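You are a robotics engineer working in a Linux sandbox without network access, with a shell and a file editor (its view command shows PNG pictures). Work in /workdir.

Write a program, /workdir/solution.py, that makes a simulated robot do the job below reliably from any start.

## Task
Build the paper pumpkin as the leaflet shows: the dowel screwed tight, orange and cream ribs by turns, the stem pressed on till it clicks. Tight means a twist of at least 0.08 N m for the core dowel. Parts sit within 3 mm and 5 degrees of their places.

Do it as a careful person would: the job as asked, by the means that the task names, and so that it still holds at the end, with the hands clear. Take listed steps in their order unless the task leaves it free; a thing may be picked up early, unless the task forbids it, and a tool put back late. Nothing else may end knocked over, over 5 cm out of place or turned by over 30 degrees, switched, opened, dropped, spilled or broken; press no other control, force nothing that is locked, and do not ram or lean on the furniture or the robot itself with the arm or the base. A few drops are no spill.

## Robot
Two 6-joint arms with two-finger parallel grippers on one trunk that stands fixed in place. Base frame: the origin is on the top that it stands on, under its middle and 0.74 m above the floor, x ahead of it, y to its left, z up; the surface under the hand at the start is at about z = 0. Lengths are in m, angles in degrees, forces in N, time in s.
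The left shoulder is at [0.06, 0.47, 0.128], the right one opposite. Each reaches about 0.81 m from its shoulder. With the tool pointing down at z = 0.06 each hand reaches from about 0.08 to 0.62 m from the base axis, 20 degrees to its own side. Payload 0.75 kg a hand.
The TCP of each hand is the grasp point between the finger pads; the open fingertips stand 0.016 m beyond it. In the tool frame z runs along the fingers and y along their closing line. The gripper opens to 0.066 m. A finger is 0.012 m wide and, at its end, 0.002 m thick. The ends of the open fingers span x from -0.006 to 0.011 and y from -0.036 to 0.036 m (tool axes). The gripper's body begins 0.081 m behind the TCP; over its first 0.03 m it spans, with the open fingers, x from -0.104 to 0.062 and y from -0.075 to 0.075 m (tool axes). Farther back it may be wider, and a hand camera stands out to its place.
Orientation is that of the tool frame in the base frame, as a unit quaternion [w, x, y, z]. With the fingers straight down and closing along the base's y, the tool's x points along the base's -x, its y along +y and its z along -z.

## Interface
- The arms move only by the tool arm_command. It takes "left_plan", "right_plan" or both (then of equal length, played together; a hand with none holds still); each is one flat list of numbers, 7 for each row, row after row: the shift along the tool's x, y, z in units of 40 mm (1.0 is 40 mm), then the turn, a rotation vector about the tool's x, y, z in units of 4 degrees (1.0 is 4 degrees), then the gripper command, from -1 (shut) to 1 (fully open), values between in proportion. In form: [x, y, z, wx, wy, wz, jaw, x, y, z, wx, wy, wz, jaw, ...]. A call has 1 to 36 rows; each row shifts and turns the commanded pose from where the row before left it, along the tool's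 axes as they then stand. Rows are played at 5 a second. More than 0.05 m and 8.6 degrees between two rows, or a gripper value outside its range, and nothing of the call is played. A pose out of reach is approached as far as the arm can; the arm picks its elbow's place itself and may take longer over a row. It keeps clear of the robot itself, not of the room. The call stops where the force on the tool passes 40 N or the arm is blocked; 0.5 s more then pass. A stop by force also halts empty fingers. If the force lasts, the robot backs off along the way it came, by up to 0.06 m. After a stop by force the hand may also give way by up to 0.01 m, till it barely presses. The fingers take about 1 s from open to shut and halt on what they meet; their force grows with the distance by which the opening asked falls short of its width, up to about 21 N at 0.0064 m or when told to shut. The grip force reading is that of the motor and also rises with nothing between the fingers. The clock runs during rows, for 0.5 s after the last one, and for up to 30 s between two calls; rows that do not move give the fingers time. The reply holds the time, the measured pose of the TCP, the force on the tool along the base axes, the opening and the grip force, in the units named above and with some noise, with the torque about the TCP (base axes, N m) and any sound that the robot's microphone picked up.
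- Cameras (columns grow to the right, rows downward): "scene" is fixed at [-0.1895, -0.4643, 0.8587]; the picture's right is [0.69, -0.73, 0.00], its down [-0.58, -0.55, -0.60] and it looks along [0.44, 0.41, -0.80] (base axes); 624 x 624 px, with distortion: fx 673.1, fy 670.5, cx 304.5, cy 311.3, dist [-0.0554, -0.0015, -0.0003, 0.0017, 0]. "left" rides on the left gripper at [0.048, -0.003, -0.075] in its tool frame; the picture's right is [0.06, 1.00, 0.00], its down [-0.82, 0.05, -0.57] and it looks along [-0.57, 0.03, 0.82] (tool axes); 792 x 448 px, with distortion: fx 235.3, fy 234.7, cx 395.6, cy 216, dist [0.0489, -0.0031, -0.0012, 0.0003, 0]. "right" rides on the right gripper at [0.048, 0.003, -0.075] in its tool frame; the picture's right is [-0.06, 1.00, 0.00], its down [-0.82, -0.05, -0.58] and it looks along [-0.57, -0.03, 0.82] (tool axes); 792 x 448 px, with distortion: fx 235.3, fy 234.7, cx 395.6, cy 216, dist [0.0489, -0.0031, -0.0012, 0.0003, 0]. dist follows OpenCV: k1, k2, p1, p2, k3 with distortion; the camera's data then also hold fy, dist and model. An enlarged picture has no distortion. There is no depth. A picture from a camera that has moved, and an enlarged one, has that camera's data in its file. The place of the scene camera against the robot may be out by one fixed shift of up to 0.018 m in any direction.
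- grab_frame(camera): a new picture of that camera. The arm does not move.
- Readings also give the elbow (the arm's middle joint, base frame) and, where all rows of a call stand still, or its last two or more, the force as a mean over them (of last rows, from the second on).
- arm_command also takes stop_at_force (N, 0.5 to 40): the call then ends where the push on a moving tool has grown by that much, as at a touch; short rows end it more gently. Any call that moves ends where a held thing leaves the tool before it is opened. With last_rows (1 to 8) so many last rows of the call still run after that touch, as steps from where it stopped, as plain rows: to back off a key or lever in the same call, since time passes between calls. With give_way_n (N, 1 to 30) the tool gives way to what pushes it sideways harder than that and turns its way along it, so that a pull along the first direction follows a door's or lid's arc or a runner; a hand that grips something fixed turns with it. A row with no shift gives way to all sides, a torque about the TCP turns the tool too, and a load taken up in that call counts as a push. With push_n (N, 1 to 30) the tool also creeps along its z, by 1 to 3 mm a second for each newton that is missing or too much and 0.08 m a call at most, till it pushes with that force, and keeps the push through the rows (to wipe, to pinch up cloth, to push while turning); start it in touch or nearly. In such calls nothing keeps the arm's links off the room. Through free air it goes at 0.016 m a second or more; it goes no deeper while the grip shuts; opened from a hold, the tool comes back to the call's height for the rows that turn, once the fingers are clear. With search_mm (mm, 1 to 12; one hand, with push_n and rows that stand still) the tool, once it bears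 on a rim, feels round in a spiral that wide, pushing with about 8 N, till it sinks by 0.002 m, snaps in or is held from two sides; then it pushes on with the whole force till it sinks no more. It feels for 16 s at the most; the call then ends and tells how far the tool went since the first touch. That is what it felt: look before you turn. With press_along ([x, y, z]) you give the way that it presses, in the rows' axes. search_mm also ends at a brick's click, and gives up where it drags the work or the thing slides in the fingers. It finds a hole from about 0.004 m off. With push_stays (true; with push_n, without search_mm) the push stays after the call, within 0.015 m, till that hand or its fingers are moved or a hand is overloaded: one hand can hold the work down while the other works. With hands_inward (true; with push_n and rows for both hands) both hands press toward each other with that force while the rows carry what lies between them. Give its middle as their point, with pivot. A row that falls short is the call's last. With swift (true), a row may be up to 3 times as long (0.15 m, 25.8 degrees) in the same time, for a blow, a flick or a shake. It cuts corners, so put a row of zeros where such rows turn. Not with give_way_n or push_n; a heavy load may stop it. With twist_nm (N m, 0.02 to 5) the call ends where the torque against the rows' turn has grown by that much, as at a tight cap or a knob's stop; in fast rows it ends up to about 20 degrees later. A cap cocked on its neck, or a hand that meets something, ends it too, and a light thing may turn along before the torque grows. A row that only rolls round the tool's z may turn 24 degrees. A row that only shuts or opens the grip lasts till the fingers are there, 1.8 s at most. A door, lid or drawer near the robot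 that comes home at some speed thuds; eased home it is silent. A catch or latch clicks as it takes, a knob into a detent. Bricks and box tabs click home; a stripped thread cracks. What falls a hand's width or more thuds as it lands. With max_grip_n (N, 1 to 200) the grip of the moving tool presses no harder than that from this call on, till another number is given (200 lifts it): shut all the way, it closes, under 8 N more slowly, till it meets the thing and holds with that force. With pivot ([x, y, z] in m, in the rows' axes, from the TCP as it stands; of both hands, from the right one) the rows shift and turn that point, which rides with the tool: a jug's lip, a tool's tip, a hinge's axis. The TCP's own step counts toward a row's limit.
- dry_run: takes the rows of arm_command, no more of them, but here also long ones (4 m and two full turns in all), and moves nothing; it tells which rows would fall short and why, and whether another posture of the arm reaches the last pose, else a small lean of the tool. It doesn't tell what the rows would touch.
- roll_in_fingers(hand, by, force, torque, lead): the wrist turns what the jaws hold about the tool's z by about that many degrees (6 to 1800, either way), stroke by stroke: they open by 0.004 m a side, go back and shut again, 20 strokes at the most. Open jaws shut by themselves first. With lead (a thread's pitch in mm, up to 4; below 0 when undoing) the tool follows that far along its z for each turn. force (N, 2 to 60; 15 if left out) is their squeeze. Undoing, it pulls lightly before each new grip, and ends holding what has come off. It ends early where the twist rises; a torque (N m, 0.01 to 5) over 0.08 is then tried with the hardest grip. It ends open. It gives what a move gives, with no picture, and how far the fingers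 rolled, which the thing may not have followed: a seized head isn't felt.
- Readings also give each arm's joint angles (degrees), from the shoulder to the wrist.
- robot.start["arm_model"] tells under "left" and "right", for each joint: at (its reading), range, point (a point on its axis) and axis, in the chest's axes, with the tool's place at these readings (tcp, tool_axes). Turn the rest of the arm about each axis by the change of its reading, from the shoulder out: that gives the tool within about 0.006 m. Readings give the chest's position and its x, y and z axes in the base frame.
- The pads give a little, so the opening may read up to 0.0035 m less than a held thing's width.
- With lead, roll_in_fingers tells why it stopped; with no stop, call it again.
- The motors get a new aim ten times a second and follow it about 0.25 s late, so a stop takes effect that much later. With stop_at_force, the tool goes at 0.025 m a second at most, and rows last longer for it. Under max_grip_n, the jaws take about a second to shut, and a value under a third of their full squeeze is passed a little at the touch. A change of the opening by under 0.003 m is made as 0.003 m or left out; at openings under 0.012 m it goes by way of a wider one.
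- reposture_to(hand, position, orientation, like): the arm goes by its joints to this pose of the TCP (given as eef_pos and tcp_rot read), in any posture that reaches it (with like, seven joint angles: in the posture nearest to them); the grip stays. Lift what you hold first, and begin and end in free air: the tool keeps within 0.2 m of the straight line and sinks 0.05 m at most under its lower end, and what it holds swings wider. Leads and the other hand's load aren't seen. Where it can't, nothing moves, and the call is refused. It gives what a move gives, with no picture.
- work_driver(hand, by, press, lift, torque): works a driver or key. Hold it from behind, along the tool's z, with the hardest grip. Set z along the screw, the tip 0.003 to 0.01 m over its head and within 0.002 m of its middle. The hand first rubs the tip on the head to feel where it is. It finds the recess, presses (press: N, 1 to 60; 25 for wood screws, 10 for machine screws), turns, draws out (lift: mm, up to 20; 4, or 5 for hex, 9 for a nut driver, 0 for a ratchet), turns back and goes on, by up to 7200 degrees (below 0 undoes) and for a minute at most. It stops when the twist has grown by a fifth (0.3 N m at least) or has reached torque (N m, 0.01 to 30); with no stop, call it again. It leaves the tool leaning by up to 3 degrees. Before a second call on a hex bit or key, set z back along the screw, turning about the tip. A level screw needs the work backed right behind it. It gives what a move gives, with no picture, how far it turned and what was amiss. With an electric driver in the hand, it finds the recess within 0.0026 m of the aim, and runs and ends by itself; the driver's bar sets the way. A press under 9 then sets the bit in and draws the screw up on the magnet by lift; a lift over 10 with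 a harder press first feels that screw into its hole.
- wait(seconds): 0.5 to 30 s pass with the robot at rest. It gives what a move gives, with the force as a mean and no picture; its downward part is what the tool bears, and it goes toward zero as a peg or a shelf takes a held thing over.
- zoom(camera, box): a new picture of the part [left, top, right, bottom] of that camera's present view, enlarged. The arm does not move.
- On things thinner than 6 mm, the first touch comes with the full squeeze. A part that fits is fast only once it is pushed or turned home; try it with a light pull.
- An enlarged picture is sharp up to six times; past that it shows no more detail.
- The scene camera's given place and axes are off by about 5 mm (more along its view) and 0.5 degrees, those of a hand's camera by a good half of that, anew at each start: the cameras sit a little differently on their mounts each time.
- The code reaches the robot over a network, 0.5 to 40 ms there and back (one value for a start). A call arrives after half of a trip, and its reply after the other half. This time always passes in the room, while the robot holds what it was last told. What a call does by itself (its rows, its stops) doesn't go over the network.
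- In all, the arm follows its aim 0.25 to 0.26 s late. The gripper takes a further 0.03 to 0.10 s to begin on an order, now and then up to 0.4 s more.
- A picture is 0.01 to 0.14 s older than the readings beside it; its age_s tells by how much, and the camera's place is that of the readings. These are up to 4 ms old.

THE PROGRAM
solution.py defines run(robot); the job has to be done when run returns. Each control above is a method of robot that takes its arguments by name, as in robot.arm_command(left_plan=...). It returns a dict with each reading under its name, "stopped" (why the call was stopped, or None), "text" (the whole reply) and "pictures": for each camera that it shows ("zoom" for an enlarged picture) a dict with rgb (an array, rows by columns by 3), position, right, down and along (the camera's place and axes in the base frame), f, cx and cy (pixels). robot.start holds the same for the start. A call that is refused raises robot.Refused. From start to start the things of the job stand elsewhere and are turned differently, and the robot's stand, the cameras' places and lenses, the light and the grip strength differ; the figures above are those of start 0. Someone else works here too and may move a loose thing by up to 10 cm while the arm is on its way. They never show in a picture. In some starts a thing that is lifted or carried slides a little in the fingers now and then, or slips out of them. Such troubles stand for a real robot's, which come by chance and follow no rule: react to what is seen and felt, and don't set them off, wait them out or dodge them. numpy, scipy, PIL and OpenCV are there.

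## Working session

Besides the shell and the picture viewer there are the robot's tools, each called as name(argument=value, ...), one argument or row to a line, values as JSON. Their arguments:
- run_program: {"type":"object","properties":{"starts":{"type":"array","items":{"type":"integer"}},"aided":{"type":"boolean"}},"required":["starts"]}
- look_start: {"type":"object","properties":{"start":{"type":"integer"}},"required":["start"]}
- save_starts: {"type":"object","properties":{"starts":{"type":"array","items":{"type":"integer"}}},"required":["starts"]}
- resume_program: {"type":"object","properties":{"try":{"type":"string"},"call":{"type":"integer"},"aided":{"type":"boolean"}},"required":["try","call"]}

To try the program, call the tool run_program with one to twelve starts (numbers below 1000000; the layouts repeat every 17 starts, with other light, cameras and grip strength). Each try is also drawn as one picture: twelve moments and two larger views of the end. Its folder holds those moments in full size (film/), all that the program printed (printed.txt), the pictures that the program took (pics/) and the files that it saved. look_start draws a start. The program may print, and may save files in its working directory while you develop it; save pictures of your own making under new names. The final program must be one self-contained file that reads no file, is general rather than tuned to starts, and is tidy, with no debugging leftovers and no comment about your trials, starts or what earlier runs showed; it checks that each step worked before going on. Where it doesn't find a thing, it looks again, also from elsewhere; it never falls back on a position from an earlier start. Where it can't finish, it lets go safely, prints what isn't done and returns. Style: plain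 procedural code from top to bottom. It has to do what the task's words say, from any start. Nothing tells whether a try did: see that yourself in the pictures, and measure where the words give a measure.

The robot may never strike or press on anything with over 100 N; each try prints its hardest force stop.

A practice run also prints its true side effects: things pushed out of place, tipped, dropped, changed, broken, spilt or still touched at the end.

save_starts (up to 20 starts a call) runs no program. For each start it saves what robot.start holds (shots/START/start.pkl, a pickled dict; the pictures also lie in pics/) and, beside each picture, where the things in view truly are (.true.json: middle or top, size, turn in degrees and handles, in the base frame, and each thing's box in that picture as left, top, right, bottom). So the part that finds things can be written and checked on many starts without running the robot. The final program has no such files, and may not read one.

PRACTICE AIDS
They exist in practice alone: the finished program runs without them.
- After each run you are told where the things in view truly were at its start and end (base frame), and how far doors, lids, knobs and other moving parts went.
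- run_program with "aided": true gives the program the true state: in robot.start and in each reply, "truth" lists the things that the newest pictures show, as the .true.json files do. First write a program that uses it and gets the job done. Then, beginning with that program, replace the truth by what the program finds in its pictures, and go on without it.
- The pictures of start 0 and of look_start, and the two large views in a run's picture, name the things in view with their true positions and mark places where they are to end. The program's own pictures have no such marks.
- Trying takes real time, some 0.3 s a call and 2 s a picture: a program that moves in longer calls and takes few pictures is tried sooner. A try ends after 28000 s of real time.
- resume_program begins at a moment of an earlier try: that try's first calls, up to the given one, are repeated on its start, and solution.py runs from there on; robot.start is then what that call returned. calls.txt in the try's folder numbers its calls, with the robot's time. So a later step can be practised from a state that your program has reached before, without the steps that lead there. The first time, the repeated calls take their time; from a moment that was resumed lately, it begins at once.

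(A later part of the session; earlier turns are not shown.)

resume_program(
  try="053_start604411",
  call=99,
)

```text
start 604411: the program ran to its end; ended at 180 s after 0 calls; force stops 0; side effects: none; picture: runs/055_start604411/film.png
truly, at the start (base frame, m): pumpkin plinth middle [0.324, -0.065, 0.016], turned -95.0 degrees; orange pumpkin rib middle [0.276, 0.158, 0.062], turned -96.0 degrees; cream pumpkin rib middle [0.298, -0.267, 0.062], turned -82.0 degrees; orange pumpkin rib middle [0.319, 0.154, 0.062], turned -96.0 degrees; cream pumpkin rib middle [0.341, -0.261, 0.062], turned -82.0 degrees; orange pumpkin rib middle [0.362, 0.15, 0.062], turned -96.0 degrees; cream pumpkin rib middle [0.384, -0.255, 0.062], turned -82.0 degrees; orange pumpkin rib middle [0.405, 0.145, 0.062], turned -96.0 degrees; cream pumpkin rib middle [0.426, -0.248, 0.062], turned -82.0 degrees; orange pumpkin rib middle [0.447, 0.141, 0.062], turned -96.0 degrees; cream pumpkin rib middle [0.469, -0.242, 0.062], turned -82.0 degrees; pumpkin crown middle [0.193, 0.177, 0.004], turned -54.0 degrees; pumpkin leaf middle [0.218, -0.397, 0.002], turned -127.0 degrees; pumpkin leaf middle [0.398, -0.359, 0.022], turned -82.0 degrees; core dowel middle [0.418, 0.257, 0.07], turned 84.0 degrees; pumpkin stem middle [0.427, -0.423, 0.017], turned -73.0 degrees
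truly, at the end (base frame, m): pumpkin plinth middle [0.281, -0.035, 0.016], turned -93.0 degrees; orange pumpkin rib middle [0.276, 0.158, 0.062], turned -96.0 degrees; cream pumpkin rib middle [0.298, -0.267, 0.062], turned -82.0 degrees; orange pumpkin rib middle [0.319, 0.154, 0.062], turned -96.0 degrees; cream pumpkin rib middle [0.341, -0.261, 0.062], turned -82.0 degrees; orange pumpkin rib middle [0.362, 0.15, 0.062], turned -96.0 degrees; cream pumpkin rib middle [0.384, -0.255, 0.062], turned -82.0 degrees; orange pumpkin rib middle [0.405, 0.145, 0.062], turned -96.0 degrees; cream pumpkin rib middle [0.426, -0.248, 0.062], turned -82.0 degrees; orange pumpkin rib middle [0.447, 0.141, 0.062], turned -96.0 degrees; cream pumpkin rib middle [0.469, -0.242, 0.062], turned -82.0 degrees; pumpkin crown middle [0.193, 0.177, 0.004], turned -54.0 degrees; pumpkin leaf middle [0.218, -0.397, 0.002], turned -127.0 degrees; pumpkin leaf middle [0.398, -0.359, 0.022], turned -82.0 degrees; core dowel middle [0.418, 0.257, 0.07], turned 84.0 degrees; pumpkin stem middle [0.427, -0.423, 0.017], turned -73.0 degrees
stopped: stopped in row 7 (right hand): the held thing left the tool; the commanded pose is now the measured one
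["right joints allow a turn about the tool's z of: [60.0, -280.0]", 'stopped in row 7 (right hand): the held thing left the tool; the commanded pose is now the measured one']
right_eef_pos [0.2391, -0.0099, 0.0684]
right_ft_force [-0.1, 1.7, 1.0]
right_gripper_width 0.0
right_grip_force 23.1
```

```bash
cd /workdir && cp tidy_2.py solution.py && cmp solution.py runs/053_start604411/solution.py && echo restored; sed -n '1427,1940p' solution.py
```

```text
restored
def mounted(*kinds):
    """The parts of these kinds that are on the plinth, from the bottom up."""
    return sorted([name for name in children('plinth') if KIND[name] in kinds], key=lambda name: POSE[name][2, 3])


def hands_by_nearness(name):
    return sorted(HANDS, key=lambda hand: norm((where(hand) - where(name))[:2, 3]))


def find_plinth():
    """Looks for the plinth from above, with a free hand."""
    for attempt in range(4):
        middle = where('plinth')[:3, 3]
        hand = min(HANDS, key=lambda side: (bool(children(side)), (side != nearest_hand(middle)) ^ (attempt == 2)))
        ARM[hand]['opening'] = 66
        make_way(hand, middle)
        travel(hand, vantage(hand, cloud('plinth'), 350, [12 * attempt]))
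        assume('plinth', None, shift(*middle[:2], 0) @ turn(Z, bearing(where('plinth')[:, 0])), on_table(1, 1))
        if survey([close_up(hand, 'plinth', margin=120)], 5, 50, 150):
            return
    raise Trouble('the plinth is not to be found')


def watch(hand, name, slants=(45, 55, 65)):
    """Brings an idle hand to where it sees the plinth, and a part over its place, from the side."""
    plinth, side = where('plinth'), HANDS[hand]
    pose = plinth @ shift(0, 0, 30) @ PLACE[name]
    keep_out = [(plinth, prism(circle(165, 12), 0, 600)),
                (shift(*plinth[:3, 3]), box(-300, 400, *sorted((30 * side, -400 * side)), 0, 600))]
    points = points_of([(pose, SHAPES[KIND[name]])], 1)

    def dislike(azimuth, slant):
        edge_on = np.cos(np.radians(azimuth - bearing(pose[:, 0]))) ** 2 if KIND[name] == 'rib' else 0
        return 4 * edge_on + (70 - slant) / 30

    tool = vantage(hand, np.vstack([points[::len(points) // 30 + 1], plinth[:3, 3]]), 340, slants, dislike, keep_out)
    if abs(posture(hand, tool) - ARM[hand]['joints']).max() > .25 or ARM[hand]['opening'] < 66:
        ARM[hand]['opening'] = 66
        travel(hand, tool, 40)


def both_views(*names):
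    """Close pictures of these things by both hands, the farther one first."""
    return [close_up(eye, *names) for eye in hands_by_nearness(names[-1])[::-1]]


def inspect(name, doubt, unsure=1):
    """Sees with both hands' cameras where the plinth and a part are. Tells whether the part was found."""
    pictures = both_views('plinth', name)
    if not survey(pictures, 2 * unsure, 6, 30):
        raise Trouble('the plinth is not where it was')
    if KIND[name] not in ('rib', 'dowel'):
        pictures = both_views(name)
    return refit(name, pictures, doubt, sorted({unsure, 1, 2.5}), fingers_from(name) if holder(name) else SAME)


def misfit(name):
    """How far a part's lower end is from its place, in mm and degrees."""
    end = shift(*TAB_MIDDLE * [1, 1, 2]) if KIND[name] == 'rib' else SAME
    return twist(inv(where('plinth') @ PLACE[name] @ end) @ where(name) @ end) * np.repeat([1, np.degrees(1)], 3)


# ---------------------------------------------------------------- building
# STEPS are the leaflet's. TIGHT is the dowel's twist in N m. MEETINGS are poses at which a rib can
# change hands. AIMS are the offsets from a part's place that are tried in turn.

STEPS = [['dowel'], RIBS['left'], RIBS['right'], ['crown'], LEAVES, ['stem']]
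TIGHT = .09
MEETINGS = [shift(230, 0, 230) @ turn(X, lean) @ turn(Z, yaw) @ shift(*-TAB_MIDDLE)
            for lean in (45, -45) for yaw in (0, 180)]
AIMS = [(.4, 0), (.7, 0), (0, 0), (1.4, 0), (.5, 1), (.5, -1), (-.7, 0), (.5, 0), (2.4, 0), (1, 2), (1, -2), (.5, 0)]


def places_for(name):
    """The poses on the plinth that suit a part, and how deep it goes into or over what holds it.

    The first leaf lies over a cream rib, the second 126 degrees clockwise from it."""
    if name == 'dowel':
        return [shift(0, 0, PLINTH_TOP + 3) @ turn(Z, angle) for angle in range(0, 360, 15)], STUD - 3
    taken = [bearing(PLACE[part][:, 0]) for part in mounted(KIND[name])]
    if KIND[name] == 'rib':
        return [shift(0, 0, PLINTH_TOP) @ turn(Z, angle) for angle in range(36 * (name in RIBS['right']), 360, 72)
                if all(abs(wrap(angle - other)) > 18 for other in taken)], TAB
    level = PLINTH_TOP + SHOULDER + RING * len(mounted('crown', 'leaf'))
    angles = {'crown': range(0, 360, 36), 'stem': range(0, 360, 15),
              'leaf': [taken[0] - 126] if taken else range(37, 360, 72)}[KIND[name]]
    return [shift(0, 0, level) @ turn(Z, angle) for angle in angles], PIN_TOP - level


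def work_spot():
    """The place for the plinth that both hands reach best, clear of the racks."""
    boards = points_of(thing_parts(['left rack', 'right rack']))[:, :2]
    ribs = points_of(thing_parts(children('left rack') + children('right rack') + ['pole']))[:, :2]

    def cost(spot):
        crowding = max(0, 78 - norm(boards - spot, axis=1).min()) + max(0, 112 - norm(ribs - spot, axis=1).min())
        return max(norm(POSE[hand + ' foot'][:2, 3] - spot) for hand in HANDS) + 5 * crowding

    return np.array(min([(x, y) for x in range(215, 260, 5) for y in range(-50, 41, 5)], key=cost))


def spare_places(name):
    """Upright poses for a part on free spots of the table, away from where the pumpkin is built."""
    parts = thing_parts(set(THINGS) - {name})
    others, solids = points_of(parts)[:, :2], solids_of(parts)
    spots = [np.array([x, y]) for x in range(60, 200, 20) for y in range(-180, 181, 20)]
    rooms = [(min(norm(others - spot, axis=1).min(), norm(spot - LINK['spot']) - 100), *spot) for spot in spots
             if distance(np.r_[spot, 5][None], solids) > 0]
    best = [max(room for room in rooms if room[2] * side > 0) for side in (1, -1)]
    return [shift(x, y, 0) @ turn(Z, yaw) for _, x, y in best for yaw in range(0, 360, 20)]


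def look_for(name):
    if KIND[name] in LOOKS:
        find([name], [LAST_SEEN[name][:2]])
    else:
        hunt(name, [LAST_SEEN[name][:2]])


def pick_up(name, goals, rise):
    """Takes a part so that it can go to one of the goals, or at least be taken anew from there."""
    for attempt in range(6):
        if name not in POSE:
            look_for(name)
        plan = choose(name, goals, rise) or choose(name, MEETINGS if KIND[name] == 'rib' else spare_places(name))
        rack = PARENT[name]
        if not plan:
            drag(name)
            continue
        hand, grasp, width, _ = plan
        if take(hand, name, grasp, width):
            return lift(hand, 40 if where(name)[2, 3] > SHOULDER else 28)
        if rack and PARENT[name] == rack and not attempt:
            find_rack(rack.split()[0])
        else:
            forget(name)
    raise Trouble(f'the {name} cannot be taken')


def put_aside(name):
    """Sets a held part on a free spot, or lets it go just above one."""
    hand, places = holder(name), spare_places(name)
    hanging = shift(*-where(name)[:2, 3], 2 - cloud(name, 400)[:, 2].min()) @ where(name)
    plan = choose(name, places) or choose(name, [place @ hanging for place in places])
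    if not plan:
        raise Trouble(f'there is no room to set the {name} down')
    set_down(hand, name, plan[3])
    forget(name)


def hand_over(name):
    """Passes a fallen rib, which is held by its tab, to the other hand."""
    giver, taker, plan = holder(name), OTHER[holder(name)], choose(name, MEETINGS)
    if not plan or ARM[giver]['grip'] < 10:
        raise Trouble(f'no grip suits the {name}')
    park(taker)
    travel(giver, plan[3] @ plan[1], 15)
    travel(taker, vantage(taker, cloud(name), 260, (15, 25, 65)))
    grasp = min([pinch([42, 0, 78], yaw) for yaw in (0, 180)], key=lambda grasp: strain(taker, where(name) @ grasp, 20))
    seen = refit(name, both_views(name), (1, 1, 1, 4, 4, 2), (1, 3), fingers_from(name))
    if not seen or not take(taker, name, grasp, 3):
        attach(name, giver)
        raise Trouble(f'the {name} cannot be handed over')
    set_jaws(giver, 50)
    glide(giver, where(giver) @ shift(0, 0, -50), learn=0)


def move_plinth():
    """Brings the plinth to where both hands reach it."""
    for _ in range(5):
        if norm(where('plinth')[:2, 3] - LINK['spot']) < 14:
            return
        for name in set(children(None)) & {'crown', *LEAVES, 'stem'}:
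            if norm(cloud(name)[:, :2] - LINK['spot'], axis=1).min() < 125:
                pick_up(name, [], 0)
                put_aside(name)
                look_for(name)
        goals = [shift(*LINK['spot'], 0) @ turn(Z, bearing(where('plinth')[:, 0]) + angle) for angle in (0, -20, 20)]
        plan = choose('plinth', goals[:1]) or choose('plinth', goals)
        if not plan:
            raise Trouble('the plinth is out of reach')
        hand, grasp, width, goal = plan
        if take(hand, 'plinth', grasp, width):
            lift(hand, 15)
            set_down(hand, 'plinth', goal)
            assume('plinth', None, goal, on_table(1, 1))
            if survey([close_up(hand, 'plinth')], 4, 10):
                continue
        find_plinth()
    raise Trouble('the plinth does not stay in place')


def lookout(hand, name, tool):
    """A shift to the side from a pose over a part's place, at which the hand's camera sees what is to take the part."""
    around, place = surroundings(hand), where('plinth') @ PLACE[name]
    if KIND[name] == 'rib':
        return max([length * place[:3, 0] for length in (45, 35, 25, 15)],
                   key=lambda step: min(20, room_along(hand, column(hand, shift(*step) @ tool, 130), around)))
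    peg = apply(place, [(x, y, z) for x, y in circle(9, 6) for z in (0, 15, 30)])

    def cost(step):
        pose = shift(*step) @ tool
        screens = solids_of(hand_parts(pose, ARM[hand]['width'])[:2] + [(pose @ POSE[name], SHAPES[KIND[name]])])
        return (hidden((pose @ POSE[hand + ' camera'])[:3, 3], peg, screens).mean()
                - min(leeway(hand, pose), 0) / 40 - min(clearance(hand, pose, around), 15) / 10)

    return min(40 * np.c_[COMPASS, np.zeros(len(COMPASS))], key=cost)


def put_in(hand, name, depth):
    """Lowers the part that the hand holds into its place; where it does not go in, tries close by."""
    inward = turn(Z, bearing(shoulder(hand)[:3, 3] - where('plinth')[:3, 3]))

    def above(height, aim=(0, 0)):
        place = where('plinth') @ PLACE[name] @ shift(3 * (KIND[name] == 'rib' and height > depth + 10), 0, height)
        return shift(*apply(inward, [*aim, 0])) @ place @ inv(POSE[name])

    def check(unsure):
        if not holding(hand) or not inspect(name, sliding(name), unsure):
            raise Trouble(f'the {name} is not in the fingers as it was')

    def enters(aim):
        free = ARM[hand]['force'][2]
        for sunk in (4.5, 7.5):
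            glide(hand, above(depth - sunk, aim), 4, learn=0)
            if misfit(name)[2] < depth - 2.2 or ARM[hand]['force'][2] > free + 8:
                break
        return misfit(name)[2] < depth - 2.2

    watch(OTHER[hand], name)
    aside = shift(*lookout(hand, name, above(depth + 25)))
    for attempt, aim in enumerate(AIMS):
        if attempt % 3 == 0:
            (glide if attempt else travel)(hand, raised(hand, aside @ above(depth + 25), 0))
            check(1)
        glide(hand, above(depth + 16))
        check(.4 if attempt % 3 else .1)
        glide(hand, above(depth + 6, aim), 5)
        if norm(misfit(name)[:2]) < 2.2 + norm(aim) and enters(aim):
            glide(hand, above(-1), 5, learn=0, push=1)
            check(.4)
            if misfit(name)[2] < 4:
                return
        glide(hand, above(depth + 26), learn=.5)
    raise Trouble(f'the {name} does not go in')


def hold_plinth(hand):
    """Sets shut fingers on the plinth's rim, clear of a hand that turns the dowel. Gives their pose."""
    sweep = lathe([(25, 95), (70, 178), (118, 205), (118, 400)])
    around = surroundings(hand, ['plinth'], [(where('plinth'), sweep)])
    rim = [apply(where('plinth') @ turn(Z, angle), [48, 0, PLINTH_TOP]) for angle in range(18, 360, 36)]
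    for least in (8, 2):
        tools = [touch(hand, [point], (40, 47, 54, 61), around, least)
                 for point in sorted(rim, key=lambda point: norm(point - shoulder(hand)[:3, 3]))[:5]]
        tools = [tool for tool in tools if tool is not None]
        if tools:
            tool = min(tools, key=lambda tool: strain(hand, tool, 25))
            poke(hand, tool, 3)
            return tool
    raise Trouble(f'the {hand} hand finds no room to hold the plinth')


def dowel_gap():
    """How far the dowel stands above the plinth."""
    assume('dowel', 'plinth', shift(0, 0, POSE['dowel'][2, 3]), np.zeros(6))
    if not inspect('dowel', (.1, .1, 1, .3, .3, 0), 2):
        raise Trouble('the dowel does not stand on the stud')
    return POSE['dowel'][2, 3] - PLINTH_TOP


def on_dowel(hand, roll):
    """The posture with the fingers round the dowel and the wrist at about this roll."""
    axis = shift(*where('plinth')[:2, 3], PLINTH_TOP + 79)
    postures = [posture(hand, axis @ pinch([0, 0, 0], yaw) @ shift(2, 0, 0)) for yaw in range(0, 360, 3)]
    return min(postures, key=lambda joints: abs(np.degrees(joints[5]) - roll))


def roll_to(hand, joints, step, **options):
    """Rolls the wrist to a posture, by so many degrees a row."""
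    count = int(np.degrees(abs(joints - ARM[hand]['joints'])[5]) / step) + 2
    return drive(hand, np.linspace(ARM[hand]['joints'], joints, count + 1)[1:], **options)


def stroke(hand, rest):
    """Turns the dowel by one stroke while the other hand presses on the plinth. Tells whether the twist got tight."""
    glide(OTHER[hand], rest, push=12, learn=0)
    set_jaws(hand, 0)
    tight = bool(roll_to(hand, on_dowel(hand, 125), 8, push=2, learn=0, twist_nm=TIGHT)['stopped'])
    if tight:
        glide(OTHER[hand], rest, push=14, learn=0)
        play(hand, [ARM[hand]['aim'] @ turn(Z, angle) for angle in np.linspace(0, 25, 11)])
        tight, ARM[hand]['opening'] = abs(ARM[hand]['torque'][2]) >= TIGHT, 36
        play(hand, [ARM[hand]['aim'] @ turn(Z, angle) for angle in range(1, 6)])
    set_jaws(hand, 36)
    return tight


def screw_down(hand):
    """Screws the dowel down till it sits on the plinth and two strokes have found it tight."""
    helper = OTHER[hand]
    watch(hand, 'dowel')
    rest, centre = hold_plinth(helper), where('plinth')[:3, 3]
    ARM[hand]['opening'], tight = 36, 0
    travel(hand, raised(hand, tool_at(hand, on_dowel(hand, -160)), 70))
    dowel_gap()
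    glide(hand, tool_at(hand, on_dowel(hand, -160)))
    for _ in range(11):
        drift = where('plinth')[:3, 3] - centre
        if norm(drift) > 7:
            rest, centre = shift(*drift) @ rest, centre + drift
            lift(helper, 14)
            glide(helper, raised(helper, rest, 8))
            glide(helper, rest, 4, push=3, learn=0)
        seated = stroke(hand, rest) * (dowel_gap() < 1.4)
        tight += seated
        if tight == 2:
            break
        roll_to(hand, on_dowel(hand, -20 if seated else -160), 8)
    lift(helper, 20)
    lift(hand, 70)
    for side in (hand, helper):
        watch(side, 'dowel')
    if not tight:
        raise Trouble('the dowel does not get tight')
    PLACE['dowel'] = shift(0, 0, PLINTH_TOP)
    assume('dowel', 'plinth', PLACE['dowel'], np.full(6, .05))


def press_home(hand):
    """Presses on the stem with shut fingers, harder and harder, till it clicks."""
    tool = touch(hand, [apply(where('stem'), [0, 0, STEM[-1][1]])], (0, 5), surroundings(hand, ['stem']))
    if tool is None:
        raise Trouble('the stem is out of reach')
    poke(hand, tool, 3)
    for push in range(10, 39, 4):
        if LINK['clicked'] or ARM[hand]['force'][2] > 29:
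            break
        glide(hand, tool, push=push, learn=0)
    glide(hand, tool, learn=0)
    lift(hand, 25)
    set_jaws(hand, 66)
    verify('stem')
    if misfit('stem')[2] > (1.5 if LINK['clicked'] else .5):
        raise Trouble('the stem has not clicked home')


def turn_leaf(name, extra):
    """Pushes a leaf's blade round with a finger, to a little past where it points the right way."""
    side = np.sign(misfit(name)[5])
    _, hand, yaw = min((strain(hand, where(name) @ pinch([43, 25 * side, 2], yaw), 5), hand, yaw)
                       for hand in HANDS for yaw in (0, 180))
    watch(OTHER[hand], name)
    poke(hand, where('plinth') @ PLACE[name] @ turn(Z, misfit(name)[5]) @ pinch([43, 31 * side, 2], yaw), 0)
    glide(hand, where('plinth') @ PLACE[name] @ pinch([43, (21 - extra) * side, 2], yaw), 3, learn=0)
    glide(hand, where('plinth') @ PLACE[name] @ pinch([43, 31 * side, 8], yaw))
    lift(hand, 45)


def verify(name):
    """Looks whether a part sits in its place, if need be from elsewhere; if not, it counts as loose again."""
    doubt = .7, .7, 1.5, 2, 3 if name in LEAVES else 1, 2 * (KIND[name] not in ('dowel', 'stem'))
    limits = {'leaf': (3, 3, 3.5, 12, 12, 25), 'stem': (3, 3, 4.5, 9, 9, 360),
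              'dowel': (3, 3, 5, 4, 4, 360)}.get(KIND[name], (3, 3, 2.6, 5, 5, 4))
    for slants in ((45, 55, 65), (25, 35), ()):
        seen = inspect(name, doubt)
        if seen and (abs(misfit(name)) < limits).all():
            return
        for hand in hands_by_nearness(name) if slants else ():
            watch(hand, name, slants)
    DONE.discard(name)
    attach(name, None, np.full(6, .5))
    if not seen:
        forget(name)
    raise Trouble(f'the {name} does not sit in its place')


def bring(name):
    """Takes a part and sets it in its place; if the grip suits no place, makes ready for a better one."""
    places, depth = places_for(name)
    if not holder(name):
        move_plinth()
        pick_up(name, where('plinth') @ places, depth + 12)
    plan = choose(name, where('plinth') @ places, depth + 8)
    if not plan:
        move_plinth()
        plan = choose(name, where('plinth') @ places, depth + 8)
    if plan:
        hand, _, _, goal = plan
        PLACE[name], LINK['clicked'] = inv(where('plinth')) @ goal, False
        put_in(hand, name, depth)
        let_go(hand, name, 'plinth')
    elif KIND[name] == 'rib':
        hand_over(name)
    else:
        put_aside(name)


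def mount(name):
    """Does what is still to be done for one part."""
    for _ in range(4):
        if PARENT.get(name) != 'plinth':
            bring(name)
    if PARENT.get(name) != 'plinth':
        raise Trouble(f'no grip suits the {name}')
    verify(name)
    if name == 'dowel':
        screw_down('left')
    if name == 'stem':
        press_home(hands_by_nearness(name)[0])
    DONE.add(name)


# ---------------------------------------------------------------- the job

def draw_back(hand):
    """Checks what the hand holds, and lifts it out of tight places."""
    for name in children(hand):
        if name == 'plinth':
            set_jaws(hand, 22)
            attach(name, None)
        elif not holding(hand):
            forget(name)
    if clearance(hand, where(hand), surroundings(hand)) < 25:
        glide(hand, raised(hand, where(hand), 45), learn=0)


def straighten_leaves():
    """Turns the leaves back where pressing the stem on has shifted them."""
    if not survey(both_views('plinth'), 1, 6):
        find_plinth()
    pushes = []
    for attempt in range(9):
        for hand in HANDS:
            watch(hand, 'stem', (25, 35) if attempt % 3 == 2 else (45, 55, 65))
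        seen = True
        for name in LEAVES:
            assume(name, 'plinth', PLACE[name] @ turn(Z, misfit(name)[5]), np.zeros(6))
            seen &= inspect(name, (.3, .3, .5, .7, .7, 2))
        worst = max(LEAVES, key=lambda name: abs(misfit(name)[5]))
        angle = misfit(worst)[5]
        if seen and abs(angle) < 2.2 + .2 * attempt:
            return
        if seen:
            turn_leaf(worst, .7 * (pushes.count((worst, angle > 0)) - pushes.count((worst, angle < 0))))
            pushes.append((worst, angle > 0))
    raise Trouble('the leaves do not point the right way')


def build():
    """Goes through the leaflet's steps in their order; after a trouble, takes stock and tries again."""
    for group in STEPS:
        waiting, troubles, shaken = list(group), 0, False
        while waiting:
            try:
                if shaken:
                    for hand in HANDS:
                        draw_back(hand)
                    find_plinth()
                mount(waiting[0])
                waiting, shaken = waiting[1:], False
            except Trouble as trouble:
                troubles, shaken = troubles + 1, True
                if troubles > 4 + len(group):
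                    raise
                print(f'Trying again: {trouble}.')
                if waiting[0] not in POSE:
                    waiting = waiting[1:] + waiting[:1]


def persist(step, *arguments):
    """Takes a step, and tries it twice more if it goes wrong."""
    for _ in range(2):
        try:
            return step(*arguments)
        except Trouble as trouble:
            print(f'Trying again: {trouble}.')
            for hand in HANDS:
                draw_back(hand)
    return step(*arguments)


def clear_away(hand):
    """Sets down what the hand still holds, and takes the hand away."""
    draw_back(hand)
    for name in children(hand):
        put_aside(name)
    ARM[hand]['opening'] = 66
    park(hand)


def run(robot):
    begin(robot)
    try:
        for hand in HANDS:
            persist(bend_elbow, hand)
        persist(park, 'right')
        for hand in HANDS:
            persist(calibrate, hand)
            persist(park, hand)
        place_leaflet()
        LINK.update(floor=0, spot=work_spot())
        persist(find, ['crown', *LEAVES, 'stem'])
        build()
        persist(straighten_leaves)
        print('The pumpkin is built.')
    except (Trouble, robot.Refused) as trouble:
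        missing = [name for group in STEPS for name in group if name not in DONE]
        print(f'Giving up: {trouble}. Not done: {", ".join(missing) or "the last check"}.')
    for hand in sorted(HANDS, key=lambda side: -where(side)[2, 3]):
        try:
            persist(clear_away, hand)
        except (Trouble, robot.Refused) as trouble:
            print(f'The {hand} hand is not clear: {trouble}.')
```

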